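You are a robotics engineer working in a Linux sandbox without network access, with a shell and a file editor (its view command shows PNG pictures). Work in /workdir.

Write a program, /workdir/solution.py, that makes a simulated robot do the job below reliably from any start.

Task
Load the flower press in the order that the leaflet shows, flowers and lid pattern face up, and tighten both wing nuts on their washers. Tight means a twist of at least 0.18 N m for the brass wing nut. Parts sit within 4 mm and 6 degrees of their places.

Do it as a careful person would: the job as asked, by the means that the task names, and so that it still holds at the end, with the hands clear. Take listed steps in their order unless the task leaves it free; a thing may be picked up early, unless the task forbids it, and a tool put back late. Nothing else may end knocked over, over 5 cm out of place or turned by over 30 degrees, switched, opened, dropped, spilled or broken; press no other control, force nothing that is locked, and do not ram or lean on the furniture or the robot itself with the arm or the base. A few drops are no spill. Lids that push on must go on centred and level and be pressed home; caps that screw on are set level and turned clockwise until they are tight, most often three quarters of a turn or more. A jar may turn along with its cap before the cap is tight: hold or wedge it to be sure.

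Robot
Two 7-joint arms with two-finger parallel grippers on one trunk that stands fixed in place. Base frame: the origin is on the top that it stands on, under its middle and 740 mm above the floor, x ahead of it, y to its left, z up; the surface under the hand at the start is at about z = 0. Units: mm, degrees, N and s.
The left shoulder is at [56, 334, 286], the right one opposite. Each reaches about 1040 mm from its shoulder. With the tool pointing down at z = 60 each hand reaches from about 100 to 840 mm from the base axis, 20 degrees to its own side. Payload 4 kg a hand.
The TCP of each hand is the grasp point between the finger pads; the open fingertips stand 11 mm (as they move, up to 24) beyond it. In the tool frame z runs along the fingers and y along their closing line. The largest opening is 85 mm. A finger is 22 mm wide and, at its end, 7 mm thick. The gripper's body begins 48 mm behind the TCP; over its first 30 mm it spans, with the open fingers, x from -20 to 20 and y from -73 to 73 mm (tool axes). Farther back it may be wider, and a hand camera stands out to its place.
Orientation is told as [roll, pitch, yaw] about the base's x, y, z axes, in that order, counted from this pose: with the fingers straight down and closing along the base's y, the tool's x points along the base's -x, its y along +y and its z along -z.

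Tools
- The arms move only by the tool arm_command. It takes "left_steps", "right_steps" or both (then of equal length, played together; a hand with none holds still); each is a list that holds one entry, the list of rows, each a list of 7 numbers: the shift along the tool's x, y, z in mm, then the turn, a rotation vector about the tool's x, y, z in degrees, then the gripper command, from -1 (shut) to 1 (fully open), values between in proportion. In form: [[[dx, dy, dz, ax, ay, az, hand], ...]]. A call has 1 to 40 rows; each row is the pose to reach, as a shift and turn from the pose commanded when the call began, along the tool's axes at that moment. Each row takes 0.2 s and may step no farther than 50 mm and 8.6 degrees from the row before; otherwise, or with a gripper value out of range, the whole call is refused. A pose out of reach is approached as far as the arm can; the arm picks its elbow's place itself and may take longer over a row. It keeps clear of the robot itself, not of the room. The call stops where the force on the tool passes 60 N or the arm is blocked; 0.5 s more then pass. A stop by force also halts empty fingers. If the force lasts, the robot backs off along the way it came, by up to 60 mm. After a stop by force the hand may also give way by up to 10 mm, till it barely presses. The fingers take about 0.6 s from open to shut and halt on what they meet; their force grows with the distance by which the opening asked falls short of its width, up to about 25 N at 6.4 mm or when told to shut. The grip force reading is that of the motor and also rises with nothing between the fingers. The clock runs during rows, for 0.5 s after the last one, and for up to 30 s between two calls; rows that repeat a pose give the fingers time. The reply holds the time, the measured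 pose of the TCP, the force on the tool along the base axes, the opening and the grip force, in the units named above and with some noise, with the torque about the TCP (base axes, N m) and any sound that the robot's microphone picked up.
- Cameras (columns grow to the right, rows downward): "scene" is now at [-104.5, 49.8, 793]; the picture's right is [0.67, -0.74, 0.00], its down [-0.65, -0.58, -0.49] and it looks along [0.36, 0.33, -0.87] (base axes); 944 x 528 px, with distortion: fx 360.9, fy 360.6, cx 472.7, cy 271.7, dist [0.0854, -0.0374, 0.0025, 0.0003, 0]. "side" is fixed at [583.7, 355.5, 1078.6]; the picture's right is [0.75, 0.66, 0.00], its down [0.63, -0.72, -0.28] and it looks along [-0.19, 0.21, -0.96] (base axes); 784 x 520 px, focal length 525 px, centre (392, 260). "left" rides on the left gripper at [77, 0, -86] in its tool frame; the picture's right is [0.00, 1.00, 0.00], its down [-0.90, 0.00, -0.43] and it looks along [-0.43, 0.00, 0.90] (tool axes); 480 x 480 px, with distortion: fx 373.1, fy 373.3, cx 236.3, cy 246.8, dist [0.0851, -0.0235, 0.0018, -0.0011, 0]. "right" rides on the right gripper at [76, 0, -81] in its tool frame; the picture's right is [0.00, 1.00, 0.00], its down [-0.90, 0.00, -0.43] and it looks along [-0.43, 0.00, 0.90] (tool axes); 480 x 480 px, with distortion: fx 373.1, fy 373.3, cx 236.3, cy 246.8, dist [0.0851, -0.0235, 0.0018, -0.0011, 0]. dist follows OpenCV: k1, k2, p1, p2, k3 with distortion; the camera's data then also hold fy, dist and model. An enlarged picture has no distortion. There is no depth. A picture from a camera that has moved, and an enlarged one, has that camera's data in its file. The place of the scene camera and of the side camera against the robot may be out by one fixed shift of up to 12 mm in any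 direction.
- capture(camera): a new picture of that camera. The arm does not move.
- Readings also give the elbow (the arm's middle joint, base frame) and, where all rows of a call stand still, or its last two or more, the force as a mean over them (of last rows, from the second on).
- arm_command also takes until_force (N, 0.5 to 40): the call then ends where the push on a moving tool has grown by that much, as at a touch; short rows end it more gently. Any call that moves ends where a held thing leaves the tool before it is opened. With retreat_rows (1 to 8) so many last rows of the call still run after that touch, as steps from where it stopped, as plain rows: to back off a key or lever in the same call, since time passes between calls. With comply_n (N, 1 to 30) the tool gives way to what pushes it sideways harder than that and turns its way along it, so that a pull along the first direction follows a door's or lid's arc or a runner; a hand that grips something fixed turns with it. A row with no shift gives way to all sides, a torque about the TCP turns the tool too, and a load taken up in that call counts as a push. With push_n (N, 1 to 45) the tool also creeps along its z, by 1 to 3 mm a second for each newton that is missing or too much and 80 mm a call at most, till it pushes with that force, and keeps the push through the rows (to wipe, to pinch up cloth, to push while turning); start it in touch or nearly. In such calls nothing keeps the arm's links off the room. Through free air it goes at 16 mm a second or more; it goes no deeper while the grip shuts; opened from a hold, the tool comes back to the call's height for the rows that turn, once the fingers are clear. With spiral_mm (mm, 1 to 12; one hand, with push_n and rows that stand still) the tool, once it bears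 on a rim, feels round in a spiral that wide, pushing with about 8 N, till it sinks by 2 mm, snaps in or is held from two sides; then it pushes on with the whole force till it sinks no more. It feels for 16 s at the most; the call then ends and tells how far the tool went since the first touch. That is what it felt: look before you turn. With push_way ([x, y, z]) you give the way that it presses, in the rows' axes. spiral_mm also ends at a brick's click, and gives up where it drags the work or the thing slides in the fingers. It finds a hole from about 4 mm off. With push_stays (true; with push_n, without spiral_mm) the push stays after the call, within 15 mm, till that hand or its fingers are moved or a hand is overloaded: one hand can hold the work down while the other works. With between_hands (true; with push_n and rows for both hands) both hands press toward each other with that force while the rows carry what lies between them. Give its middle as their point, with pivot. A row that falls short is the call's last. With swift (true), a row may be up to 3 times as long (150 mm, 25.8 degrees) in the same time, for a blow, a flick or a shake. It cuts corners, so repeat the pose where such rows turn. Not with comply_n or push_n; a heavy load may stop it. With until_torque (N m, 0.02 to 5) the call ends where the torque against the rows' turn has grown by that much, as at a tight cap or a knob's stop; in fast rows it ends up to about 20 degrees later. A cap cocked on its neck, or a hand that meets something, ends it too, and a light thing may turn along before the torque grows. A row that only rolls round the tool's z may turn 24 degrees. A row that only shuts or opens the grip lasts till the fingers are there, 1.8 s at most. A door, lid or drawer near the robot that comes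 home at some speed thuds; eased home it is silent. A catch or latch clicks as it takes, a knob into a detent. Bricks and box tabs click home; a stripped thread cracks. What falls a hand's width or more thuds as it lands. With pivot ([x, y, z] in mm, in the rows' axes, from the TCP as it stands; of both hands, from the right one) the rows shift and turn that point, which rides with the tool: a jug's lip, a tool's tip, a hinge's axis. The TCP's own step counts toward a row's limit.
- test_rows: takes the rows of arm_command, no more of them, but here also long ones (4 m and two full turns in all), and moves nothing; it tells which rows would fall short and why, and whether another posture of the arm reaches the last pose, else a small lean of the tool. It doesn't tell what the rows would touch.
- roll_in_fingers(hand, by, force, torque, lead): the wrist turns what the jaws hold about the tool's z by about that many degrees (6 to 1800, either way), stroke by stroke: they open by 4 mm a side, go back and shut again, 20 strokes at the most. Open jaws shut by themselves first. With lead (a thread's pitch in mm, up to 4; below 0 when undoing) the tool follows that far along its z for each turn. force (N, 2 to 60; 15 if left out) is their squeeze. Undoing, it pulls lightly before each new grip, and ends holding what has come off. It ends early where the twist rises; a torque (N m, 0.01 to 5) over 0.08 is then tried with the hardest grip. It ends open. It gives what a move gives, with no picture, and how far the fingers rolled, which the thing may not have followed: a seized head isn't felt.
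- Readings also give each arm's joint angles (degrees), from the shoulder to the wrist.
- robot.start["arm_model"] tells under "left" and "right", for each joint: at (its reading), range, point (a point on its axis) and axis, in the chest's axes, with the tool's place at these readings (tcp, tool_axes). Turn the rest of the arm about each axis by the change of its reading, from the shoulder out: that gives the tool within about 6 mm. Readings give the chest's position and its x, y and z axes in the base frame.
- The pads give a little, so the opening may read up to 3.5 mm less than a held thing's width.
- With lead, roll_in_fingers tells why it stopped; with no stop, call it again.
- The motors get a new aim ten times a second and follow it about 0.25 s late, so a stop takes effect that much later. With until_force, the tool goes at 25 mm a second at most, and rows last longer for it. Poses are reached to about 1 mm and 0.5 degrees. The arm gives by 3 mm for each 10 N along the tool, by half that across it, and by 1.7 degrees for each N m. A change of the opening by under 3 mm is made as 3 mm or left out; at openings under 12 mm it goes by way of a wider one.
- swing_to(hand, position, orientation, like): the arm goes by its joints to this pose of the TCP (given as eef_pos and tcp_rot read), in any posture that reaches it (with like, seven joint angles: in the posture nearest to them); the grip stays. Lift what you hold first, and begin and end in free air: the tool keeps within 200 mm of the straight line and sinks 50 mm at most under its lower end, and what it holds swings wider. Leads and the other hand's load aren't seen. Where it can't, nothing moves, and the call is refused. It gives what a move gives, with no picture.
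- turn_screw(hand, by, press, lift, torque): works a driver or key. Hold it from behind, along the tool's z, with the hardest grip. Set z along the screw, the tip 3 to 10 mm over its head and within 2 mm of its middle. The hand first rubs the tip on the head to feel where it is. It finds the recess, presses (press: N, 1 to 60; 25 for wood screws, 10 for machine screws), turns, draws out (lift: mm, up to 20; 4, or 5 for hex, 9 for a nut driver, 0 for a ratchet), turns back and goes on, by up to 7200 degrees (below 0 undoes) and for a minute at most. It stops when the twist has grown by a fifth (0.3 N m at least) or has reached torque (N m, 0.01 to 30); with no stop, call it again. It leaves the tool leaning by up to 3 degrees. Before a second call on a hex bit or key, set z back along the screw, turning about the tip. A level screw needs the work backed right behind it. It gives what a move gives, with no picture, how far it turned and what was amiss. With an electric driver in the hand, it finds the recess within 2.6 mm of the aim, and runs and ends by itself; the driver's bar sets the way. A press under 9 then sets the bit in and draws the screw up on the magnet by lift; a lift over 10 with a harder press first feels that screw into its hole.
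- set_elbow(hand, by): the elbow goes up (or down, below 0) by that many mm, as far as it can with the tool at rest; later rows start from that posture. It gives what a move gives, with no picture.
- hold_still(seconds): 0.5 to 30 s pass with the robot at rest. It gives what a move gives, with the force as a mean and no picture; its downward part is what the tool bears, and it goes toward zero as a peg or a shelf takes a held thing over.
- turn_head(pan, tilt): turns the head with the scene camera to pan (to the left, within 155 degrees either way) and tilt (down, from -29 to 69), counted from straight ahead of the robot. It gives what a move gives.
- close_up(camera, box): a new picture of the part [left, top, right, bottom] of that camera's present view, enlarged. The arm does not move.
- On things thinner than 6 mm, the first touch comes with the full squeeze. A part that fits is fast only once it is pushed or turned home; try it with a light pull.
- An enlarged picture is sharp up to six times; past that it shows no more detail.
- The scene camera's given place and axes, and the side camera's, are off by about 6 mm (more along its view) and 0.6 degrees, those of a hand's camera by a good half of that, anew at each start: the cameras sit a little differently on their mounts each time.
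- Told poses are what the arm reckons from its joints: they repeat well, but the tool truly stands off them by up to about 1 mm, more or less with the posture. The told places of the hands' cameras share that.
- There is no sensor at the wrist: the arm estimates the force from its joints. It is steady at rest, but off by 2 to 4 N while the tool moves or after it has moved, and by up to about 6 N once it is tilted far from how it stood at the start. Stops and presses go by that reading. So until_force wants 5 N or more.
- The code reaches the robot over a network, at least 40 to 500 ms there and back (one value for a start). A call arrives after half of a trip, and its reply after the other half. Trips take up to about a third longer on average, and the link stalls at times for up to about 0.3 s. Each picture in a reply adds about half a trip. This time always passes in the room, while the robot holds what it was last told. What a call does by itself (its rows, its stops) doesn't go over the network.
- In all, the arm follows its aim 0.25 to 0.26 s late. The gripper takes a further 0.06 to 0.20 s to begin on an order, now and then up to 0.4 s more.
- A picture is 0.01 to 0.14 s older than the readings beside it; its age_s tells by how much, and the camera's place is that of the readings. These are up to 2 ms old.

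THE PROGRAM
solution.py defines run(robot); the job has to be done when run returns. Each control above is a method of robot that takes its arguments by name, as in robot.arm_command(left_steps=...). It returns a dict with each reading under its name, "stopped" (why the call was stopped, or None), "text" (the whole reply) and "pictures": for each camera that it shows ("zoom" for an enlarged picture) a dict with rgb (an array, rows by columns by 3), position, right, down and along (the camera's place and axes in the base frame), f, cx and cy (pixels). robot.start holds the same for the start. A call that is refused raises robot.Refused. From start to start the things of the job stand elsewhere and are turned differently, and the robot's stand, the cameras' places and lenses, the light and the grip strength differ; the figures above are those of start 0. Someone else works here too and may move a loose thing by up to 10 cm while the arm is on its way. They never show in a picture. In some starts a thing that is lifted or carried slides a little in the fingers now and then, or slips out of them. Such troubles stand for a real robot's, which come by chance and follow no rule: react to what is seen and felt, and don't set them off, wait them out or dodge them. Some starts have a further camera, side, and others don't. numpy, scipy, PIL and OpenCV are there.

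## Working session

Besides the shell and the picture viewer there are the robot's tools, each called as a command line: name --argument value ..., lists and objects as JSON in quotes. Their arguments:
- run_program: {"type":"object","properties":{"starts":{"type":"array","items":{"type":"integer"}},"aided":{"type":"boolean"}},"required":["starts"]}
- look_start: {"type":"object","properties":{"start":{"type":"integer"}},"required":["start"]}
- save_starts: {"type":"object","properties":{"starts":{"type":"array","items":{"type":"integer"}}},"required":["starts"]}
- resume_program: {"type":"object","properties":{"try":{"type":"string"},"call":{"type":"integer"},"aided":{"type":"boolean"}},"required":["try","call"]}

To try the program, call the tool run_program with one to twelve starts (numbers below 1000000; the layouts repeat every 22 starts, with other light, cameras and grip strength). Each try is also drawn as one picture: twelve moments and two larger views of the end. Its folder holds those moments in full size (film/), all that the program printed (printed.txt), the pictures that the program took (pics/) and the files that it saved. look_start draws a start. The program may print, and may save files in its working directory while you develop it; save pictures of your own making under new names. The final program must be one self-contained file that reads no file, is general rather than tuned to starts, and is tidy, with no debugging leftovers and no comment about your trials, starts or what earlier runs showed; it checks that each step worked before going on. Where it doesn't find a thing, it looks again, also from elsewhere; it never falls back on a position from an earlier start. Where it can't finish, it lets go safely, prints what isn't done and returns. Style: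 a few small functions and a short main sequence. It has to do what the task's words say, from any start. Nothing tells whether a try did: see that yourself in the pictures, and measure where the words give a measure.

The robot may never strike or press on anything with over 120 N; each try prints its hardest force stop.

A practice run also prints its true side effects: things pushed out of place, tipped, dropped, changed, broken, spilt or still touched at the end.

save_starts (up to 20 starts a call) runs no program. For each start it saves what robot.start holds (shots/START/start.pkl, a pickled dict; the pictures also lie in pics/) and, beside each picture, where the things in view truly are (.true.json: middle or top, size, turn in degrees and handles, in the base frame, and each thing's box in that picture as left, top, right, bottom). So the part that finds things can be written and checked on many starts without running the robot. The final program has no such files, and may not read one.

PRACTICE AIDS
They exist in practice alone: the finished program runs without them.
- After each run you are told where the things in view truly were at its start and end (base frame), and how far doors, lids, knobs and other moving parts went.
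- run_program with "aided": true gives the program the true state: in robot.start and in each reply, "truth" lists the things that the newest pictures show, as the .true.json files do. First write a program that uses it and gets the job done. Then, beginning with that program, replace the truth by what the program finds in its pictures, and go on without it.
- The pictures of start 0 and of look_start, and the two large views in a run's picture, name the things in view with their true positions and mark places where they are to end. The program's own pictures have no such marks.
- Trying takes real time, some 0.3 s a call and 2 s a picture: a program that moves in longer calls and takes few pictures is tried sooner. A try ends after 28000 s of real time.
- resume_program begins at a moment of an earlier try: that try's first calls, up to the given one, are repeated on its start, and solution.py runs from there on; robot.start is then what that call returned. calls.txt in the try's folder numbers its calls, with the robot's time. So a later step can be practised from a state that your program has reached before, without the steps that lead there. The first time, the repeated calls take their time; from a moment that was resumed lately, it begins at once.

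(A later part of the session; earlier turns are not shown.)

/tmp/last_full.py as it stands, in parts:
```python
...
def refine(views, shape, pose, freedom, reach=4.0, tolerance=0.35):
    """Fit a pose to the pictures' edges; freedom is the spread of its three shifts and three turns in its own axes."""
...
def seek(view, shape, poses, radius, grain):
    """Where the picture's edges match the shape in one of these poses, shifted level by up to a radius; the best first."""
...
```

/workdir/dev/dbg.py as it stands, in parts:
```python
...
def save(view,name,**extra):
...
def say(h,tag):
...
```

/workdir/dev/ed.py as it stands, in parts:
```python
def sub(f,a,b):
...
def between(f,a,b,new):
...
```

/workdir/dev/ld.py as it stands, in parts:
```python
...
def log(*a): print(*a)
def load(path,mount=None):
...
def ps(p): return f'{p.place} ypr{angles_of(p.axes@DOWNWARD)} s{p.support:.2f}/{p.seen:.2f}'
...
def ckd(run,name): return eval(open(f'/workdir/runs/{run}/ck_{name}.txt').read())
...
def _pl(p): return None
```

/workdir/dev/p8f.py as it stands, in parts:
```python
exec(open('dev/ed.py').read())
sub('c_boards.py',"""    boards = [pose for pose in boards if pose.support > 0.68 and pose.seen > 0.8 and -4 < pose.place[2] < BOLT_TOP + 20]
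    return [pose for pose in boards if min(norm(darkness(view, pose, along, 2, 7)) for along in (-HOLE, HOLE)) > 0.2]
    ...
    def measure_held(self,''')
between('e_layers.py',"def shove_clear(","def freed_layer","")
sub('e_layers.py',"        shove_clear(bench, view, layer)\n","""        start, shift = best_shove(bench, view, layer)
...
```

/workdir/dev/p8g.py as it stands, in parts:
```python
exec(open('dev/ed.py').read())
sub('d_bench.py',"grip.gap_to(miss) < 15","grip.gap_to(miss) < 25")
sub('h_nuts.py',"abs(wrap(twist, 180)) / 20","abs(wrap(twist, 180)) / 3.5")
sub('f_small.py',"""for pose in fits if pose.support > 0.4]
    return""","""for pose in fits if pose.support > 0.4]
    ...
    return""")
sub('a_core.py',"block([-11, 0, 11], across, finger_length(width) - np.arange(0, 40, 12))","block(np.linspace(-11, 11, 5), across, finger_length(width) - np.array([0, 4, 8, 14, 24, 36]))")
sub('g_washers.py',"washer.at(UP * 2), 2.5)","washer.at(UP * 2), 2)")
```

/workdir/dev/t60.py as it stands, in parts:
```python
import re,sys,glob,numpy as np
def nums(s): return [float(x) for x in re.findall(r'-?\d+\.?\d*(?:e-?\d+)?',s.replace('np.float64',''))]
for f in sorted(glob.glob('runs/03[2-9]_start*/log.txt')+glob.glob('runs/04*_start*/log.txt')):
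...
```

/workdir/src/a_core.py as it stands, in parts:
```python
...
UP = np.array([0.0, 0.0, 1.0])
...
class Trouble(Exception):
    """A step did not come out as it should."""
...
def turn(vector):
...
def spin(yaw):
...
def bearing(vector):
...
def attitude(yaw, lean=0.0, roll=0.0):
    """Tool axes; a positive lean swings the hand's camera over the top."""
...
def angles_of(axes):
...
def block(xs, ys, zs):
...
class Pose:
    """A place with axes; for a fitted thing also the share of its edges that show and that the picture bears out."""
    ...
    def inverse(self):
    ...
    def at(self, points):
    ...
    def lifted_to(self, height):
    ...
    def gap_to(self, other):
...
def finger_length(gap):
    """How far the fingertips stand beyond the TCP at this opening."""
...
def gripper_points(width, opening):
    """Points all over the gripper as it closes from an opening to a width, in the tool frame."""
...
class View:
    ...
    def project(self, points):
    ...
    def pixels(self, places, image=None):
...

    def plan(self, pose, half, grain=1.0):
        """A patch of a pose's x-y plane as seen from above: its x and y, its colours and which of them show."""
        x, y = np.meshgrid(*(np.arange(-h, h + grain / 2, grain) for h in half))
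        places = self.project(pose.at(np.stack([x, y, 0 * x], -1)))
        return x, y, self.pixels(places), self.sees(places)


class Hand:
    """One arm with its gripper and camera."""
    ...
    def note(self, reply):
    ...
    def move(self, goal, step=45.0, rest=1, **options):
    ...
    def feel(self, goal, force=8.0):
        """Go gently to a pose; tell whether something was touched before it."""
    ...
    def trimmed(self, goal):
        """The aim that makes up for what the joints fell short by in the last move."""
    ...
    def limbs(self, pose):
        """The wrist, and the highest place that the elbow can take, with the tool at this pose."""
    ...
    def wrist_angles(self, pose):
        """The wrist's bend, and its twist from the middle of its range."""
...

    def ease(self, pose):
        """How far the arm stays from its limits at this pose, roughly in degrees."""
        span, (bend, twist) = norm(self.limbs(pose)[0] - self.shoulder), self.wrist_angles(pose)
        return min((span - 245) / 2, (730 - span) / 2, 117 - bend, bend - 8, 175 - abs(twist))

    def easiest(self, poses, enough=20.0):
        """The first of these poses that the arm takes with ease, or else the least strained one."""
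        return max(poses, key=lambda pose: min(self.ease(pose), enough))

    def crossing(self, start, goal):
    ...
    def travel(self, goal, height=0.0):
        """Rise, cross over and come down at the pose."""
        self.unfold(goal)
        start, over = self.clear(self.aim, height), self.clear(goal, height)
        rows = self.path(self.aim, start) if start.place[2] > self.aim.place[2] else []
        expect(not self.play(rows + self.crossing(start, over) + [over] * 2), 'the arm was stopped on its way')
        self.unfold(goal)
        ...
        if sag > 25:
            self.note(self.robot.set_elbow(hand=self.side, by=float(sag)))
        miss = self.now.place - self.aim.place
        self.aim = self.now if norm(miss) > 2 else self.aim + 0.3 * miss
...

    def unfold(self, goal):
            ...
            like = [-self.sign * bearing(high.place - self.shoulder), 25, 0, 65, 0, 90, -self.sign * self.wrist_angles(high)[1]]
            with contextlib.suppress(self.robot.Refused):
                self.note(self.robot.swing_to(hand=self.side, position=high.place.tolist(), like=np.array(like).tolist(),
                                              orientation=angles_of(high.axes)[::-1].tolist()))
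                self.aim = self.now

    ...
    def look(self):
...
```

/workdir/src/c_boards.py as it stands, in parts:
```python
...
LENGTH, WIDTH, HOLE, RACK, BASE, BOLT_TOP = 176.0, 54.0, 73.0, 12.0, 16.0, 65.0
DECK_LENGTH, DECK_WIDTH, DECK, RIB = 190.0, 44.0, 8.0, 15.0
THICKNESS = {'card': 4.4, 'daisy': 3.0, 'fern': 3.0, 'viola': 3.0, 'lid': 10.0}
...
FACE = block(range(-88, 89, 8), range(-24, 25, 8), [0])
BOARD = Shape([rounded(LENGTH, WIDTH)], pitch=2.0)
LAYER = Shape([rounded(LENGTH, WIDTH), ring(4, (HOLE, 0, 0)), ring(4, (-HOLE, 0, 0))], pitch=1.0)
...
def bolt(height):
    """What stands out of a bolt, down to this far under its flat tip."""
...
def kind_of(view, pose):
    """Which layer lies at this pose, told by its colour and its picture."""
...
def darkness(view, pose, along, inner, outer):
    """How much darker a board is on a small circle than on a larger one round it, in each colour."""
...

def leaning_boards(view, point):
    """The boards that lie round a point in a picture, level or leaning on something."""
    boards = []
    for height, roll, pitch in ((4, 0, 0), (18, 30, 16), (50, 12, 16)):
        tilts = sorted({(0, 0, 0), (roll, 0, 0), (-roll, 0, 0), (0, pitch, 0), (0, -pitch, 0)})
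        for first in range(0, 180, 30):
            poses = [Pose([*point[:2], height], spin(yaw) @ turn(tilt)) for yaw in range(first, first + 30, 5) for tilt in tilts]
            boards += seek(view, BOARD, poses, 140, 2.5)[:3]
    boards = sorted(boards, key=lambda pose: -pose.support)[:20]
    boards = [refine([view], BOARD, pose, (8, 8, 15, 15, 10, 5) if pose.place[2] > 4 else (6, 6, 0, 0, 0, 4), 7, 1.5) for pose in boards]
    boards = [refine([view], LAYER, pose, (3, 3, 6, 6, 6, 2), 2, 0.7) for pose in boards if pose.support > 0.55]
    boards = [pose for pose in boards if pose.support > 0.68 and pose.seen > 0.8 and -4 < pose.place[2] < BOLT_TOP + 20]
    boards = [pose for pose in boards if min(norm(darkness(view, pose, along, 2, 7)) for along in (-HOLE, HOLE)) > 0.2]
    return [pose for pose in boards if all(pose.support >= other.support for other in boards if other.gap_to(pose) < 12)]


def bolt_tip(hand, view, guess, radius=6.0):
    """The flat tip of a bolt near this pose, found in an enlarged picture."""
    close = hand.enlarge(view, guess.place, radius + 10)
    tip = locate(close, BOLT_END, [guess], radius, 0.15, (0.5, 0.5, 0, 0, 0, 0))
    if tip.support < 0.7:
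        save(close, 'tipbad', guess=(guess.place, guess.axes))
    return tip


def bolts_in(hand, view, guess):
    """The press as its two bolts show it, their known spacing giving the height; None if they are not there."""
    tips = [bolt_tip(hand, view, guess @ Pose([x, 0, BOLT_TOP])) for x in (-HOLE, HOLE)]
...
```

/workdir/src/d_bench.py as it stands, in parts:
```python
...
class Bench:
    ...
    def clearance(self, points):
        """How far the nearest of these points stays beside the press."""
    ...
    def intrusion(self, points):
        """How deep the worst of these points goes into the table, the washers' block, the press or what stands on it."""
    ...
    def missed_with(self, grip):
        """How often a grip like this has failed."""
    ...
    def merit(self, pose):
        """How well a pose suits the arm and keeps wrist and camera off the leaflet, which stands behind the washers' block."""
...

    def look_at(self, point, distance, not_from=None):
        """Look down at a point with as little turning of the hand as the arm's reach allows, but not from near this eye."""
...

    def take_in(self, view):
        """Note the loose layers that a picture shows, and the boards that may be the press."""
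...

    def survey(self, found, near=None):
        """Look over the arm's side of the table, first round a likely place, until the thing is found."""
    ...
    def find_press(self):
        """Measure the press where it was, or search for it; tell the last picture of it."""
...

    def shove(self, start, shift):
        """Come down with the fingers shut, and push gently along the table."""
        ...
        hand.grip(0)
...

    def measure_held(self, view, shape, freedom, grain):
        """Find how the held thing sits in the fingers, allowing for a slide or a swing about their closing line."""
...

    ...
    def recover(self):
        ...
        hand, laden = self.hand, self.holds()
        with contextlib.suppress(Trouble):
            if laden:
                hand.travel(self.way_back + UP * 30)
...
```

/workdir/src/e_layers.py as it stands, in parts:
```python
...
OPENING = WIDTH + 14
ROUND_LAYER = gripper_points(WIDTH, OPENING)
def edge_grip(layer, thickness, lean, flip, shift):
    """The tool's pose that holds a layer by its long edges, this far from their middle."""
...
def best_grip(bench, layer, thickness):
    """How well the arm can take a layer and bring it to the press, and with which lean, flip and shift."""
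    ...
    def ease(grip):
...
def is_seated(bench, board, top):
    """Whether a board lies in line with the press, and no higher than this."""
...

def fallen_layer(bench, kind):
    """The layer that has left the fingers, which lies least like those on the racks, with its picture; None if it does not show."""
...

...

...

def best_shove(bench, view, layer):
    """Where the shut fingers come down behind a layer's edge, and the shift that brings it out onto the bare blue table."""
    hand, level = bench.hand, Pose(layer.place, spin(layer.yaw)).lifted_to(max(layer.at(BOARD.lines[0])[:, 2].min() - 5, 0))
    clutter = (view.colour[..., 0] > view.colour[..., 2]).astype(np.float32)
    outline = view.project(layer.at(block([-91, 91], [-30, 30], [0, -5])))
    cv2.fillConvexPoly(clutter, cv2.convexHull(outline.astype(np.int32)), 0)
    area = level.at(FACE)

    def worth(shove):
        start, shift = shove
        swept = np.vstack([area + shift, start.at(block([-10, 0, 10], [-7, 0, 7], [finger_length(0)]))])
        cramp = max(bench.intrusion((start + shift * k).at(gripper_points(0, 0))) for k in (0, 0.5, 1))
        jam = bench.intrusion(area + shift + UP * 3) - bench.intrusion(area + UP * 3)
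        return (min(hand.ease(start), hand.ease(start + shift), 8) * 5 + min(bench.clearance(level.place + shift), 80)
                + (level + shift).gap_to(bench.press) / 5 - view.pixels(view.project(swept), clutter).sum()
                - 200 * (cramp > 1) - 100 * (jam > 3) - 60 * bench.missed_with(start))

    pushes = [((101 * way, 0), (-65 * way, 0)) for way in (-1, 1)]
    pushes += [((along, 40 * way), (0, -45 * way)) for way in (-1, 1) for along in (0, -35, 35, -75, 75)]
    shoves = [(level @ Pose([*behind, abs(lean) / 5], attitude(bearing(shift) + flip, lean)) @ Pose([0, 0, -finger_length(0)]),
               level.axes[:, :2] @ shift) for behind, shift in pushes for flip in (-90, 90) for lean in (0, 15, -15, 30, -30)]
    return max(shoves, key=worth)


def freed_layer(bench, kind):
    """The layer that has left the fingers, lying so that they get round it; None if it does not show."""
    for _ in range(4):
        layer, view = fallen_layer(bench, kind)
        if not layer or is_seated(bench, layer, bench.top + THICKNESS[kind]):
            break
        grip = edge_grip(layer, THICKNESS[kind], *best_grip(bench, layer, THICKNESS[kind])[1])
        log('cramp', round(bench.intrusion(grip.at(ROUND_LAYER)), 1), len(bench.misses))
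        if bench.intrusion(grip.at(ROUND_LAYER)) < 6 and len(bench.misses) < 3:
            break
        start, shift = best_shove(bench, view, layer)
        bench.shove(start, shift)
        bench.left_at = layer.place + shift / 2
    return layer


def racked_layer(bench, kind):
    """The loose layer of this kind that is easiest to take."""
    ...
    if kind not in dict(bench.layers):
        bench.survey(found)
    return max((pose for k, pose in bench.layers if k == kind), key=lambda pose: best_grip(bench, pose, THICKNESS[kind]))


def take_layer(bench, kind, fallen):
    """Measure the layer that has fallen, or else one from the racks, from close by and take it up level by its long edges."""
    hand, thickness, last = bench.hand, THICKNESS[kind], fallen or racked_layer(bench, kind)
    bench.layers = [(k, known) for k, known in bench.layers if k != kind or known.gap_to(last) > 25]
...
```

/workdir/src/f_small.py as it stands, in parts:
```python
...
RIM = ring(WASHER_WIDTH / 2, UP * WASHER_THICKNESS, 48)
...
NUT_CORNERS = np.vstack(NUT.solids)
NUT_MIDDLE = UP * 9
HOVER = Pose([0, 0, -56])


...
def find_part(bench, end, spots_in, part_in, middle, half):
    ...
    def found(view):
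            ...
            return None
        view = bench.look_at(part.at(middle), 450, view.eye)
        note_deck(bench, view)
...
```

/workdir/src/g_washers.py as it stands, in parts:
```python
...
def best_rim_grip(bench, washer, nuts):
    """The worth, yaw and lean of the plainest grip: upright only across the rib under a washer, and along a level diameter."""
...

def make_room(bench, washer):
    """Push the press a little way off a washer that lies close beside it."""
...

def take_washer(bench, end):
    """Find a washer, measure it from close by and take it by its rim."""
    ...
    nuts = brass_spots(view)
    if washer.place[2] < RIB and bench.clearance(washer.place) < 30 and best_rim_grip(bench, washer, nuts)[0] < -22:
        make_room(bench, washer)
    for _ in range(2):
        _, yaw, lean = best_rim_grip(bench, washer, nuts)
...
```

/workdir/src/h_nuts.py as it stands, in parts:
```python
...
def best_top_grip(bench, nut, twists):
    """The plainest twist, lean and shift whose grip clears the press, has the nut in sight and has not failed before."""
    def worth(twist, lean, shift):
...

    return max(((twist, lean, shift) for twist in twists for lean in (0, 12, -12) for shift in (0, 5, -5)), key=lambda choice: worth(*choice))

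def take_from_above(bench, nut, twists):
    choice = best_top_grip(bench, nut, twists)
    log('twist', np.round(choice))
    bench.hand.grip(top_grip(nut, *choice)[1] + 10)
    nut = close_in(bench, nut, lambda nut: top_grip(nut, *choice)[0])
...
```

View /workdir/view/a.png

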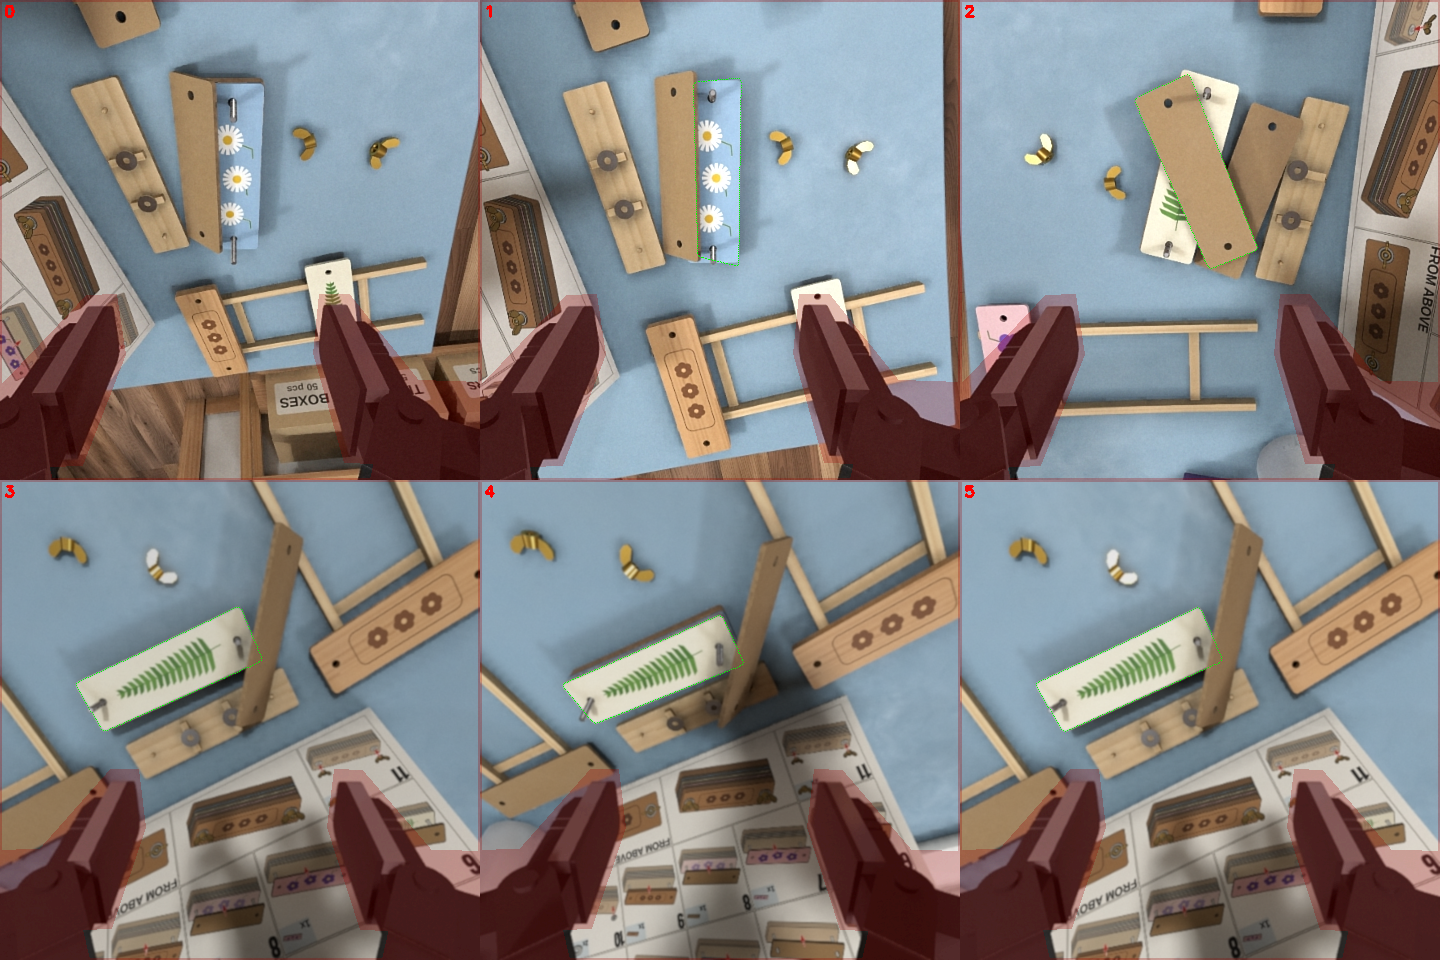

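```bash
cd /workdir
c(){ sed 's/ypr//g; s/  */ /g; s/np.float64//g; s/ s0.00.0.00//' | cut -c1-${1:-170}; }; n=$(grep -n DONE runs/040_start12/log.txt | tail -1 | cut -d: -f1); sed -n "$n,\$p" runs/040_start12/log.txt | grep -v " board\|^held\|^deck" | head -22 | c 125; P="python dev/pics.py 040_start12"; t=$(grep DONE runs/040_start12/log.txt | tail -1 | awk '{print $NF}'); F=$($P $t 9999 | cut -d' ' -f1-30); echo $F | sed 's#/workdir/runs/040_start12/pics/##g'
```

```text
DONE tighten the first wing nut 1191.3
part? [433.81 506.24 6.3 ] [433.62 504.87 0.8 ] [106.32 0. 0.4 ] s0.96/1.00
part? [433.43 505.04 6.3 ] [421.53 515.45 14.02] [97.39 -3.33 93.93] s0.48/1.00
part? [420.07 263.82 6.3 ] [428.96 263.54 13.23] [168.91 7.91 93.69] s0.68/0.95
part? [430.31 272.6 6.3 ] [414.89 267.44 8.42] [166.99 -20.84 96.53] s0.60/1.00
part? [433.05 506.19 6.3 ] [434.14 504.49 0.33] [106.41 0. 0.5 ] s0.96/1.00
part? [433.96 504.46 6.3 ] [420.49 515.53 -8.24] [97.6 -0.07 94.64] s0.44/1.00
part? [433.91 505.72 6.3 ] [433.61 503.88 1.2 ] [106.32 -0.3 -0.42] s0.95/1.00
part? [433.24 503.75 6.3 ] [420.84 515.58 -3.17] [96.66 -5.78 92.33] s0.44/1.00
TROUBLE not all that is needed can be seen 1263.8 None
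part? [433.44 506.65 6.3 ] [433.84 504.78 0.8 ] [106.32 -0.1 0.33] s0.95/1.00
part? [433.63 504.92 6.3 ] [422.01 515.79 14.72] [96.89 -1.72 93.92] s0.43/1.00
part? [420.16 264.28 6.3 ] [427.99 264.19 11.84] [168.83 5.41 93.56] s0.67/0.96
part? [429.42 273.19 6.3 ] [443.33 280.34 13.68] [-9.25 -4.42 93.2 ] s0.48/1.00
part? [432.96 506.68 6.3 ] [433.77 505.13 0.21] [106.39 -0.04 0.5 ] s0.96/1.00
part? [433.61 505.1 6.3 ] [420.57 515.22 -2.44] [97.98 9.74 93.7 ] s0.46/1.00
part? [433.41 507.49 6.3 ] [433.8 504.05 1.19] [106.34 -0.25 -0.45] s0.95/1.00
part? [433.41 503.93 6.3 ] [430.64 517.84 13.89] [ 51.51 -13.9 123.91] s0.43/1.00
TROUBLE not all that is needed can be seen 1333.7 None
part? [433.56 506.47 6.3 ] [433.94 504.39 0.84] [106.3 0. 0.4] s0.95/1.00
part? [433.74 504.56 6.3 ] [418.53 503.2 26.73] [140.47 -13.29 127.64] s0.43/1.00
part? [420.42 263.41 6.3 ] [428.14 263.59 13.34] [168.36 -10.38 93.73] s0.67/0.92
776_left.png 777_zoom.png 780_left.png 782_left.png 783_zoom.png 785_left.png 786_zoom.png 788_left.png 790_left.png 791_zoom.png 793_left.png 794_zoom.png 796_left.png 798_left.png 800_left.png 801_zoom.png 804_left.png 805_zoom.png 807_left.png 808_zoom.png 810_left.png 811_zoom.png 815_left.png 817_left.png 818_zoom.png 820_left.png 821_zoom.png 823_left.png 825_left.png 826_zoom.png
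```

```bash
cd /workdir; D=runs/040_start12/pics; python dev/mont.py view/a.png 4 330 $D/776_left.png $D/777_zoom.png $D/780_left.png $D/782_left.png;  c(){ sed 's/ypr//g; s/  */ /g; s/np.float64//g; s/ s0.00.0.00//' | cut -c1-${1:-170}; }; n=$(grep -n DONE runs/040_start3/log.txt | tail -1 | cut -d: -f1); sed -n "$n,\$p" runs/040_start3/log.txt | grep -v " board\|^held\|^deck\|^part?\|^top\|WASHER ON" | head -36 | c 135
```

```text
DONE fit the first washer 583.5
washer [444.71 401.95 15. ] [0. 0. 0.] s0.94/1.00 grip 12 -90 0 on deck [24.15 0.05 7. ]
610s at grip [445.8 401.9 35.6] [-90. -0.1 0.1] err [0.36 0.04 0.2 ] gap 30.8 F [ 0.3 -1.9 -0.6] T [0.41 0.06 0.12] q [ 5 38 23 117 -28
612s gripped [445.6 401.9 35.5] [-89.5 -0.1 0. ] err [0.16 0.04 0.1 ] gap 20.0 F [ 0.2 -1.6 -0.3] T [0.34 0.01 0.12] q [ 5 38 23 117 -2
INJECT 1 [465.6, 428.1, 112.8]
TROUBLE the part has slipped out of the fingers 617.8 injected: the held thing left the tool
washer [467.54 403.45 8. ] [0. 0. 0.] s1.00/1.00 grip -10 -15 32 on deck [48.38 1.26 0. ]
646s at grip [470.1 402.6 33.4] [-15.2 31.8 -0.1] err [-0.04 -0.54 1.08] gap 32.0 F [ 3. -3.7 2.7] T [ 0.53 0.22 -0.04] q [ 8 57 21 80 
TROUBLE the part has slipped out of the fingers 649.7 stopped in row 1 (left hand): the held thing left the tool; the commanded pose is
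washer [462.4 404.88 8. ] [0. 0. 0.] s1.00/1.00 grip -25 -150 32 on deck [43.76 1.43 0. ]
680s at grip [460.8 403.9 33.6] [-149.7 31.9 0.2] err [0.61 0.31 0.7 ] gap 32.4 F [ 2.2 -3. 4.8] T [0.34 0.32 0.65] q [ -17 43 -25 141 
684s gripped [460.5 403.8 34.3] [-149.8 32.1 -0. ] err [0.31 0.21 1.4 ] gap 19.2 F [ 2. -0.8 4.9] T [0.06 0.26 0.35] q [ -16 43 -25 141
tip [ 0.11 -0.72 0. ] 0.88
TROUBLE the arm does not get there 699.8 None
TROUBLE the press is not where it was 709.1 None
711s unfold [435.5 444.2 144.3] [-84.4 -0.1 0. ] err [ 0.04 -0.4 -0.5 ] gap 32.0 F [ 1.5 -1.3 -1.1] T [ 0.23 0.25 -0.04] q [ 4 25 29 11
shove [ -3.33 -44. 40.41] [ 90. 0. 180.] [-0. 32.16 0. ]
776s behind it [433.4 430.3 40.2] [-84.2 0.1 0.1] err [-0.07 0.49 0. ] gap 0.0 F [ 1. -1.7 0.7] T [0.28 0.14 0.08] q [ -27 37 -16 117 2
779s shoved [430.4 461.9 40.6] [-84.2 0. 0.1] err [0.12 0.09 0.4 ] gap 0.0 F [ 1.5 -3.9 0.9] T [ 0.44 -0.1 -0.09] q [-32 37 -18 116 22 
washer [433.23 433.31 0. ] [0. 0. 0.] s1.00/1.00 grip -66 105 32 on deck [11.64 33.43 -8. ]
801s touched [432.5 435.6 29.9] [105.4 32. -0.5] err [0. 0. 0.] gap 32.0 F [1.5 0.4 0. ] T [-0.01 0.17 0.09] q [-52 47 -18 112 -27 38 1
802s at grip [432.6 435.5 29.9] [105.4 32.1 -0.5] err [ 0.1 -0.1 -0.17] gap 32.0 F [ 1.3 0.4 -0.2] T [-0.01 0.16 0.1 ] q [-52 47 -18 11
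806s gripped [432.6 435.6 29.8] [105.4 32.1 -0.5] err [ 0.1 0. -0.27] gap 16.0 F [ 1.3 0.5 -0.6] T [-0.01 0.17 0.11] q [-52 47 -18 112 
TROUBLE the fingers closed on nothing 805.9 None
washer [433.26 433.36 0. ] [0. 0. 0.] s1.00/1.00 grip -57 105 32 on deck [10.8 35.07 -8. ]
833s touched [430.9 440. 36.9] [105.4 32.2 -0.3] err [0. 0. 0.] gap 31.6 F [-0.6 -2.1 -0.4] T [ 0.04 -0.1 0.01] q [-48 46 -12 111 -32 4
TROUBLE the fingers met something beside the part 833.4 stopped in row 5 (left hand): the force on the tool changed by as much as was a
washer [433.22 433.17 0. ] [0. 0. 0.] s1.00/1.00 grip -71 105 32 on deck [10.87 35.06 -8. ]
861s at grip [433.3 435.6 29.4] [105.5 32.1 -0.4] err [0.36 0.74 1.41] gap 32.0 F [1.1 1.6 1.4] T [-0.35 0.04 0.24] q [-43 46 -6 112 -3
865s gripped [432.5 436.2 28.2] [105.5 32.1 -0.2] err [-0.44 1.34 0.21] gap 16.4 F [0.5 0.9 1.4] T [-0.29 0.02 0.12] q [-43 46 -6 112 -
TROUBLE the fingers closed on nothing 865.0 None
washer [433.38 433.38 0. ] [0. 0. 0.] s1.00/1.00 grip -72 -30 32 on deck [11.04 36.9 -8. ]
896s touched [439.5 430.4 33.4] [-29.4 31.8 -0.2] err [0. 0. 0.] gap 32.4 F [ 2.5 -2.3 -0.1] T [0.54 0.45 0.1 ] q [ 14 54 28 91 -4 64 -
TROUBLE the fingers met something beside the part 896.4 stopped in row 6 (left hand): the force on the tool changed by as much as was a
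washer [433.26 433.27 0. ] [0. 0. 0.] s1.00/1.00 grip -80 -120 32 on deck [12.69 35.39 -8. ]
925s touched [427.8 423.2 40.5] [-119.2 32. 0.1] err [0. 0. 0.] gap 32.4 F [ 1.9 -2.2 0.5] T [0.28 0.07 0.24] q [ 47 50 54 137 59 -10 -
```

View /workdir/view/a.png

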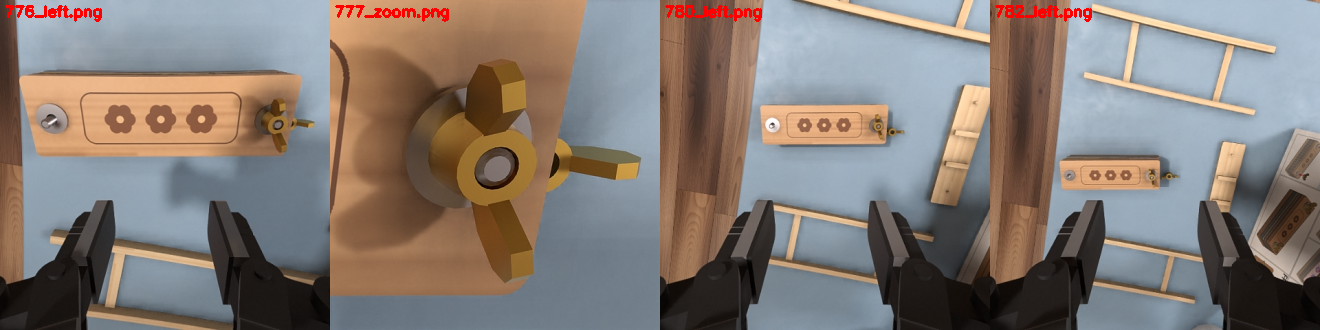

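```bash
cd /workdir; c(){ sed 's/ypr//g; s/  */ /g; s/np.float64//g; s/ s0.00.0.00//' | cut -c1-${1:-170}; }; grep -A12 "^684s gripped" runs/040_start3/log.txt | c 175; awk '$2>683 && $2<712' runs/040_start3/calls.txt | tr '\n' ';'; P="python dev/pics.py 040_start3";  python dev/mont.py view/a.png 4 330 $($P 683 730 capture | cut -d' ' -f1-4); for f in $($P 683 730 capture | cut -d' ' -f1-4); do cut -c1-150 ${f%.png}.json; echo; done
```

```text
684s gripped [460.5 403.8 34.3] [-149.8 32.1 -0. ] err [0.31 0.21 1.4 ] gap 19.2 F [ 2. -0.8 4.9] T [0.06 0.26 0.35] q [ -16 43 -25 141 132 44 -161] 
held [ 0.37 0.03 -0.22] [ 0.14 1.16 -0.8 ] 0.99 0.65 19.2 0 0
held [0.03 0.01 0.13] [ 1.12 -0.88 -0.35] 1.0 0.66 19.2 0 0
tip [ 0.11 -0.72 0. ] 0.88
TROUBLE the arm does not get there 699.8 None
top [432.61 474.25 52.49] [5.71 0. 0. ] s1.00/1.00
WASHER ON? [-6.18 -0.28 7.58] 0.29
TROUBLE the press is not where it was 709.1 None
711s unfold [435.5 444.2 144.3] [-84.4 -0.1 0. ] err [ 0.04 -0.4 -0.5 ] gap 32.0 F [ 1.5 -1.3 -1.1] T [ 0.23 0.25 -0.04] q [ 4 25 29 112 164 -48 118] 
top [432.52 474.15 52.49] [5.68 0. 0. ] s1.00/1.00
WASHER ON? [-6.51 -0.04 7.51] 0.28
deck [421.45 399.73 8. ] [0.59 0. 0. ] s0.96/1.00
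part? [404.87 472.15 52.6 ] [404.89 471.44 52.6 ] [0. 0. 0.] s0.22/1.00
445 683.5 s arm_command;446 685.0 s arm_command;447 685.2 s capture;448 685.5 s close_up;449 694.5 s arm_command;450 697.0 s arm_command;451 697.9 s arm_command;452 698.1 s capture;453 698.4 s close_up;454 698.8 s close_up;455 699.8 s arm_command;456 702.2 s arm_command;457 704.6 s arm_command;458 706.9 s set_elbow;459 707.1 s capture;460 707.7 s close_up;461 709.1 s arm_command;462 710.0 s arm_command;463 711.1 s arm_command;{"position": [477.6, 414.2, 161.6], "right": [0.5037, -0.8639, 0.0005], "down": [-0.8583, -0.5005, -0.1138], "along": [0.0985, 0.0569, -0.9935], "f": 

{"position": [497.8, 491.7, 234.8], "right": [0.4418, -0.8968, 0.0243], "down": [-0.8869, -0.4407, -0.1387], "along": [0.1351, 0.0397, -0.99], "f": 37

{"position": [428.6, 521.2, 231.4], "right": [0.9953, 0.0969, 0.0014], "down": [0.0869, -0.8978, 0.4319], "along": [0.043, -0.4297, -0.9019], "f": 373

{"position": [429.0, 520.5, 232.2], "right": [0.9951, 0.099, 0.0001], "down": [0.0893, -0.8974, 0.4321], "along": [0.0428, -0.43, -0.9018], "f": 373.1
```

View /workdir/view/a.png

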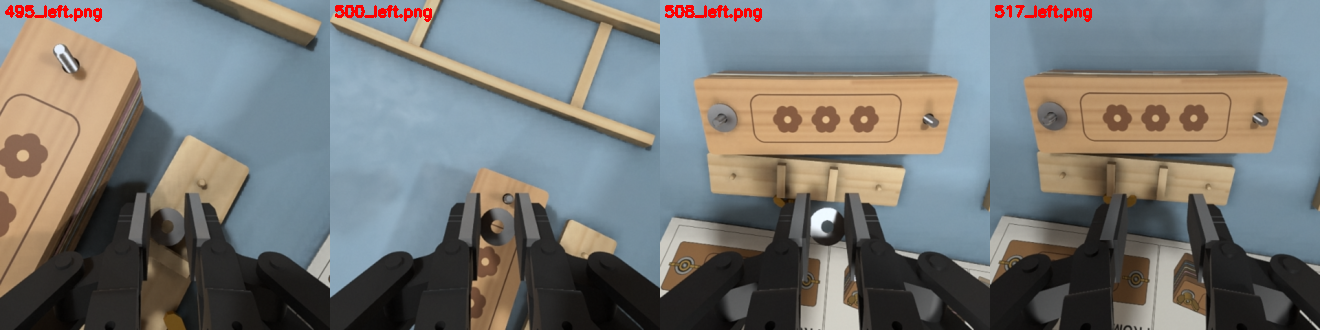

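```bash
cd /workdir; python - <<'E'
exec(open('dev/ld.py').read())
import re
st=pickle.load(open('shots/0/start.pkl','rb')); print(st['arm_model']['left']['range'])
def nums(s): return [float(x) for x in re.findall(r'-?\d+\.?\d*(?:e-?\d+)?',s)]
R=[]
for run in sorted(glob.glob('runs/039_start*')+glob.glob('runs/040_start*')):
    run=run[5:]; d=ckd(run,'left14'); h=Hand.__new__(Hand); h.shoulder=np.array(d['shoulder'])
    for l in open(f'runs/{run}/log.txt'):
        m=re.match(r'(\d+)s (at grip|set down|lowered|entered) (\[.*?\]) (\[.*?\]).* gap (\S+) .* q (\[.*?\])',l)
        if not m: continue
        p=Pose(nums(m[3]),attitude(*nums(m[4]))); q=nums(m[6]); w,e=h.limbs(p)
        a=np.cross(e-h.shoulder,w-e); b=np.cross(w-e,p.axes[:,2])
        t=np.degrees(np.arccos(a@b/norm(a)/norm(b)))
        R.append((t,abs(q[4]),q[5],h.wrist_angles(p)[0],float(m[5]),nums(m[4])[1]))
R=np.array(R); print(len(R),np.percentile(R[:,0],[50,90,95,99]))
print(R[(R[:,0]>65)|(R[:,1]>65)].round().astype(int).tolist())
E
```

```text
[[-175.0, 175.0], [-126.0, 126.0], [-175.0, 175.0], [2.0, 145.0], [-175.0, 175.0], [-117.0, 117.0], [-175.0, 175.0]]
475 [nan nan nan nan]
[[67, 40, 52, 69, 32, 61], [70, 54, 66, 77, 32, 70], [70, 64, 72, 77, 32, 69], [70, 75, 82, 77, 32, 70], [70, 69, 76, 77, 32, 70], [70, 74, 81, 77, 32, 70], [82, 52, 8, 32, 32, 32], [159, 54, -71, 39, 32, 32], [88, 166, -3, 22, 19, 34], [98, 101, 14, 25, 19, 34], [101, 69, -12, 28, 32, 32], [100, 99, 34, 29, 31, 32], [65, 72, 41, 33, 19, 34], [124, 114, 43, 34, 32, 32], [69, 72, 44, 37, 19, 35], [89, 71, 7, 32, 32, 32], [112, 112, 29, 29, 32, 32], [169, 122, 83, 34, 31, 32], [115, 116, 28, 29, 32, 32], [149, 132, 44, 32, 32, 32], [77, 21, 9, 29, 32, 32], [113, 60, -16, 22, 32, 32], [104, 17, -5, 22, 32, 32], [114, 64, -21,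 22, 32, 32], [43, 121, -61, 52, 19, 33]]<stdin>:13: RuntimeWarning: invalid value encountered in arccos
```

```bash
cd /workdir; cp -r src old/src_ctx9a; cat dev/ed.py; python - <<'E'
exec(open('dev/ed.py').read())
# arm
between('a_core.py',"    def ease(self, pose):","    def easiest(",'''    def ease(self, pose):
        """How far the arm stays from its limits at this pose, and the wrist from bending backwards, roughly in degrees."""
        (wrist, elbow), (bend, twist) = self.limbs(pose), self.wrist_angles(pose)
        span, forearm = norm(wrist - self.shoulder), wrist - elbow
        inward = np.cross(np.cross(elbow - self.shoulder, forearm), forearm)
        droop = bearing(np.array([forearm / norm(forearm), inward / (norm(inward) + 1e-9)]) @ pose.axes[:, 2])
        return min((span - 245) / 2, (730 - span) / 2, 117 - bend, droop - 5, 175 - abs(twist))

''')
sub('a_core.py',"""            self.note(self.robot.set_elbow(hand=self.side, by=float(sag)))
""","""            with contextlib.suppress(self.robot.Refused):
                self.note(self.robot.set_elbow(hand=self.side, by=float(sag)))
""")
sub('a_core.py','''    def plan(self, pose''','''    def clutter(self, corners):
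        """A map of all in the picture that is neither the bare blue table nor the convex body with these corners."""
        busy = (self.colour[..., 0] > self.colour[..., 2]).astype(np.float32)
        return cv2.fillConvexPoly(busy, cv2.convexHull(self.project(corners).astype(np.int32)), 0)

    def plan(self, pose''')
# bench
sub('d_bench.py',"        with contextlib.suppress(Trouble):\n            if laden:","        with contextlib.suppress(Trouble, hand.robot.Refused):\n            if laden:")
between('d_bench.py',"    def look_at(","    def take_in(",'''    def look_at(self, point, distance, earlier=()):
        """Look down at a point with little turning of the hand, but not from behind the press or as in earlier pictures."""
        hand, yaw = self.hand, angles_of(self.hand.aim.axes)[0]
        turns = sorted(((k, lean) for k in range(-180, 180, 20) for lean in (10, 0, 22, -12, 35)),
                       key=lambda turn: abs(turn[0]) + 5 * abs(turn[1] - 8))

        def worth(stance):
            sight = (stance.at(hand.camera.place) - point) / distance
            known = any(norm(sight - (view.eye - point) / norm(view.eye - point)) < 0.25 for view in earlier)
            hidden = self.press and 0 < self.clearance(point) < 40 and self.clearance(point + 40 * sight) < self.clearance(point)
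            return min(hand.ease(stance), 20) - 30 * known - 15 * bool(hidden)

        stance = max((hand.stance(point, attitude(yaw + k, lean), distance) for k, lean in turns), key=worth)
        hand.travel(stance, stance.place[2])
        return self.look()

''')
between('d_bench.py',"    def shove(","    def measure_held(",'''    def make_room(self, points):
        """Drag the press by a bare bolt away from these points beside it, if there is bare table for it; tell whether it was."""
        if not 0 < self.clearance(points.mean(0)) or self.clearance(points) > 30:
            return False
        hand, view, opening = self.hand, self.look_at(self.press.place, 420), self.hand.aim_gap
        clutter = view.clutter(self.press.at(block([-91, 91], [-30, 30], [0, self.top])))
        ground = self.press.at(block(range(-96, 97, 4), range(-36, 37, 4), [2]))
        grips = [self.bolt(end, BOLT_TOP - 9.5) @ Pose([0, 0, finger_length(6)], attitude(yaw))
                 for end, (radius, _) in self.posts.items() if radius < 10 for yaw in range(0, 360, 90)]

        def worth(shift):
            crowding = view.pixels(view.project(ground + shift), clutter).sum() - view.pixels(view.project(ground), clutter).sum()
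            return min(self.clearance(points - shift), 42) - max(crowding, 0) / 6 - norm(shift) / 10

        shift = max((spin(yaw) @ self.press.axes[:, 0] * way for yaw in range(0, 360, 15) for way in range(20, 90, 15)), key=worth)
        log('room', shift @ self.press.axes, round(worth(shift)), round(self.clearance(points)), round(self.clearance(points - shift)))
        if worth(shift) < self.clearance(points) + 5:
            return False
        grip = max(grips, key=lambda grip: min(self.merit(grip), self.merit(grip + shift)) - grip.gap_to(Pose(points.mean(0))) / 100)
        hand.grip(20)
        hand.travel(grip + UP * 20)
        if not hand.feel(grip):
            hand.grip(0)
            say(hand, 'on bolt')
            hand.feel(grip + shift, 12)
            say(hand, 'dragged')
            self.press, self.misses = self.press + (hand.aim.place - grip.place) * [1, 1, 0], []
            hand.grip(20)
        hand.move(hand.aim + UP * 30)
        hand.grip(opening)
        return bool(self.find_press())

''')
# layers
between('c_boards.py',"def leaning_boards(","def bolt_tip(",'''def leaning_boards(view, point):
    """Rough poses of the boards that lie round a point in a picture, level or leaning on something."""
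    boards = []
    for height, tilts in ((4, [(0, 0)]), (18, [(0, 0), (30, 0), (0, 16)]), (28, [(48, 0), (62, 0)]), (50, [(0, 0), (12, 0), (0, 16)])):
        tilts = sorted({(way * roll, way * pitch, 0) for roll, pitch in tilts for way in (-1, 1)})
        for first in range(0, 180, 30):
            poses = [Pose([*point[:2], height], spin(yaw) @ turn(tilt)) for yaw in range(first, first + 30, 5) for tilt in tilts]
            boards += seek(view, BOARD, poses, 140, 2.5)[:3]
    boards = sorted(boards, key=lambda pose: -pose.support)[:28]
    boards = [refine([view], BOARD, pose, (8, 8, 15, 15, 10, 5) if pose.place[2] > 4 else (6, 6, 0, 0, 0, 4), 7, 1.5) for pose in boards]
    return [pose for pose in boards if pose.support > 0.55]


def layers_in(views, rough):
    """Those of these rough poses that fit a layer in all the pictures, each with its kind."""
    def frontal(pose):
        return max(views, key=lambda view: pose.axes[:, 2] @ (view.eye - pose.place) / norm(view.eye - pose.place))

    boards = [refine(views, BOARD, pose, (8, 8, 15, 15, 10, 5), 6, 1.2) for pose in rough]
    boards = [refine(views, LAYER, pose, (3, 3, 6, 6, 6, 2), 2, 0.7) for pose in boards if pose.support > 0.5]
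    boards = [pose for pose in boards if pose.support > 0.62 and pose.seen > 0.7 and -4 < pose.place[2] < BOLT_TOP + 20]
    boards = [pose for pose in boards if min(norm(darkness(frontal(pose), pose, along, 2, 7)) for along in (-HOLE, HOLE)) > 0.2]
    best = [pose for pose in boards if all(pose.support >= other.support for other in boards if other.gap_to(pose) < 12)]
    return [(kind_of(frontal(pose), pose), pose) for pose in best]


''')
between('e_layers.py',"def fallen_layer(","def best_shove(",'''def strayness(bench, kind, layer):
    """How unlike those on the racks a layer lies."""
    return min(abs(layer.place[2] - RACK - THICKNESS[kind]) + layer.tilt, 8) + 8 * (bench.clearance(layer.at(FACE)) < 13)


def fallen_layer(bench, kind):
    """The layer that has left the fingers, as it shows from several sides, with the last picture; None if it does not."""
    spot, views, rough = np.append(bench.left_at[:2], RACK + 8), [], []
    for _ in range(4):
        views.append(bench.look_at(spot, 380, views))
        rough += leaning_boards(views[-1], spot)
        boards = [pose for k, pose in layers_in(views[-2:], rough * (len(views) > 1)) if k == kind and not is_seated(bench, pose, BASE)]
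        save(views[-1], 'fallen', spot=spot, kind=kind, top=bench.top, press=_pl(bench.press), boards=[_pl(b) for b in boards], n=len(views))
        layer = max(boards, key=lambda pose: strayness(bench, kind, pose) - pose.gap_to(Pose(spot)) / 30 + 30 * pose.support, default=None)
        if layer and strayness(bench, kind, layer) > 5:
            break
    log('fallen', layer and ps(bench.press.inverse() @ layer), layer and round(layer.support, 2), len(boards), len(views))
    return layer, views[-1]


''')
between('e_layers.py',"def best_shove(","def racked_layer(",'''def best_shove(bench, view, layer):
    """Where the shut fingers come down behind a layer's edge, and the shift that brings it out onto the bare table."""
    hand, level = bench.hand, Pose(layer.place, spin(layer.yaw)).lifted_to(max(layer.at(BOARD.lines[0])[:, 2].min() - 5, 0))
    clutter, area = view.clutter(layer.at(block([-91, 91], [-30, 30], [0, -5]))), level.at(FACE)

    def worth(shove):
        start, shift = shove
        swept = np.vstack([area + shift, start.at(block([-10, 0, 10], [-7, 0, 7], [finger_length(0)]))])
        cramp = max(bench.intrusion((start + shift * k).at(gripper_points(0, 0))) for k in (0, 0.5, 1))
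        jam = bench.intrusion(area + shift + UP * 3) - bench.intrusion(area + UP * 3)
        return (min(hand.ease(start), hand.ease(start + shift), 8) * 5 + min(bench.clearance(level.place + shift), 80)
                + (level + shift).gap_to(bench.press) / 5 - view.pixels(view.project(swept), clutter).sum()
                - 200 * (cramp > 1) - 100 * (jam > 3) - 60 * bench.missed_with(start))

    pushes = [((101 * way, across), (-65 * way, 0)) for way in (-1, 1) for across in (0, -15, 15)]
    pushes += [((along, 40 * way), (0, -45 * way)) for way in (-1, 1) for along in (0, -35, 35, -75, 75)]
    shoves = [(level @ Pose([*behind, abs(lean) / 5], attitude(bearing(shift) + flip, lean)) @ Pose([0, 0, -finger_length(0)]),
               level.axes[:, :2] @ shift) for behind, shift in pushes for flip in (-90, 90) for lean in (0, 15, -15, 30, -30)]
    return max(shoves, key=worth)


def shove_layer(bench, view, layer):
    """Push a layer gently along the table with the fingers shut."""
    hand, (start, shift) = bench.hand, best_shove(bench, view, layer)
    log('shove', ps(bench.press.inverse() @ start), shift @ bench.press.axes)
    bench.misses, bench.left_at = [start], layer.place + shift / 2
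    hand.grip(0)
    hand.travel(start + UP * 30)
    if hand.feel(hand.trimmed(start)):
        hand.move(hand.aim + UP)
    say(hand, 'behind it')
    hand.feel(hand.aim + shift, 10)
    say(hand, 'shoved')
    hand.move(hand.aim + (UP * 50 - shift / 8), step=10)
    hand.grip(OPENING)


def freed_layer(bench, kind):
    """The layer that has left the fingers, lying clear of the stack's sides and so that they get round it; None if it does not show."""
    for _ in range(5):
        layer, view = fallen_layer(bench, kind)
        if not layer or is_seated(bench, layer, bench.top + THICKNESS[kind]):
            break
        bench.left_at, outline = layer.place, layer.at(block(range(-88, 89, 4), [-27, 0, 27], [0]))
        grip = edge_grip(layer, THICKNESS[kind], *best_grip(bench, layer, THICKNESS[kind])[1])
        stuck = bench.intrusion(grip.at(ROUND_LAYER)) > 6 or len(bench.misses) > 2
        rubs = any(point[2] < bench.top - 2 and bench.clearance(point) < 4 for point in outline)
        log('cramp', round(bench.intrusion(grip.at(ROUND_LAYER)), 1), len(bench.misses), rubs)
        if (stuck or rubs) and bench.make_room(outline):
            continue
        if not stuck:
            break
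        shove_layer(bench, view, layer)
    return layer


''')
sub('e_layers.py',"""        bench.survey(found)
    return max((pose for k, pose in bench.layers if k == kind), key=lambda pose: best_grip(bench, pose, THICKNESS[kind]))
""","""        bench.survey(found)
    layer = max((pose for k, pose in bench.layers if k == kind), key=lambda pose: best_grip(bench, pose, THICKNESS[kind]))
    if bench.left_at is None and strayness(bench, kind, layer) > 7.9:
        bench.left_at = layer.place
        raise Trouble(f'the {kind} layer does not lie on a rack')
    return layer
""")
# small parts
sub('f_small.py',"view = bench.look_at(part.at(middle), 450, view.eye)","view = bench.look_at(part.at(middle), 450, [view])")
between('g_washers.py',"def make_room(","def take_washer(","")
sub('g_washers.py',"""    if washer.place[2] < RIB and bench.clearance(washer.place) < 30 and best_rim_grip(bench, washer, nuts)[0] < -22:
        make_room(bench, washer)
""","""    if best_rim_grip(bench, washer, nuts)[0] < CRAMPED:
        bench.make_room(washer.at(RIM))
""")
sub('f_small.py',"HOVER = Pose([0, 0, -56])","HOVER = Pose([0, 0, -56])\nCRAMPED = -20.0")
sub('h_nuts.py','''    """The plainest twist, lean and shift whose grip clears the press, has the nut in sight and has not failed before."""''','''    """The worth, twist, lean and shift of the plainest grip that clears the press, has the nut in sight and has not failed."""''')
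sub('h_nuts.py',"    return max(((twist, lean, shift) for twist in twists for lean in (0, 12, -12) for shift in (0, 5, -5)), key=lambda choice: worth(*choice))",
"    return max((worth(twist, lean, shift), twist, lean, shift) for twist in twists for lean in (0, 12, -12) for shift in (0, 5, -5))")
sub('h_nuts.py',"""    choice = best_top_grip(bench, nut, twists)
    log('twist', np.round(choice))
""","""    worth, *choice = best_top_grip(bench, nut, twists)
    if worth < CRAMPED and bench.make_room(nut.at(NUT_CORNERS)):
        worth, *choice = best_top_grip(bench, nut, twists)
    log('twist', np.round(choice), round(worth), round(bench.clearance(nut.at(NUT_CORNERS))))
""")
E
grep -n "easiest\|not_from\|bench.shove" src/*.py | cut -c1-140; cat dev/t58.py | head -30
```

```text
def sub(f,a,b):
    s=open('/workdir/src/'+f).read(); assert s.count(a)==1,(f,a[:60],s.count(a)); open('/workdir/src/'+f,'w').write(s.replace(a,b))
def between(f,a,b,new):
    "replace from the start of a up to (not including) b"
    s=open('/workdir/src/'+f).read(); assert s.count(a)==1,(f,a,s.count(a)); i=s.index(a); j=s.index(b,i+len(a)) if b else len(s)
    open('/workdir/src/'+f,'w').write(s[:i]+new+s[j:])
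src/a_core.py:285:    def easiest(self, poses, enough=20.0):
src/d_bench.py:115:        hand.travel(hand.clear(hand.easiest(guess @ Pose(UP * BOLT_TOP, attitude(yaw + flip)) @ back for flip in (0, 180)
src/e_layers.py:115:    """The loose layer of this kind that is easiest to take."""
exec(open('dev/ld.py').read())
from multiprocessing import Pool
def one(f):
    v=load(f);P=upp(v.press)
    class H: pass
    b=Bench(H());b.press=P;b.top=v.top;b.left_at=v.spot;b.look_at=lambda *a:v
    globals()['save']=lambda *a,**k:None; globals()['log']=lambda *a:None
    old=[upp(x) for x in v.boards if kind_of(v,upp(x))==v.kind]
    t=time.time();new,_=fallen_layer(b,v.kind)
    r=lambda p:f'{(P.inverse()@p).place.round()} t{p.tilt:.0f} s{p.support:.2f}' if p else 'None'
    same=new and old and norm(new.place-old[0].place)<2.5
    return None if same and new.support>.85 else f'{f[5:22]} {v.kind} old {r(old[0] if old else None)} | new {r(new)} {time.time()-t:.0f}s'
fs=sorted(glob.glob('runs/03[679]_*/v*fallen.pkl'));print(len(fs))
for r in Pool(2).map(one,fs):
    if r: print(r)
```

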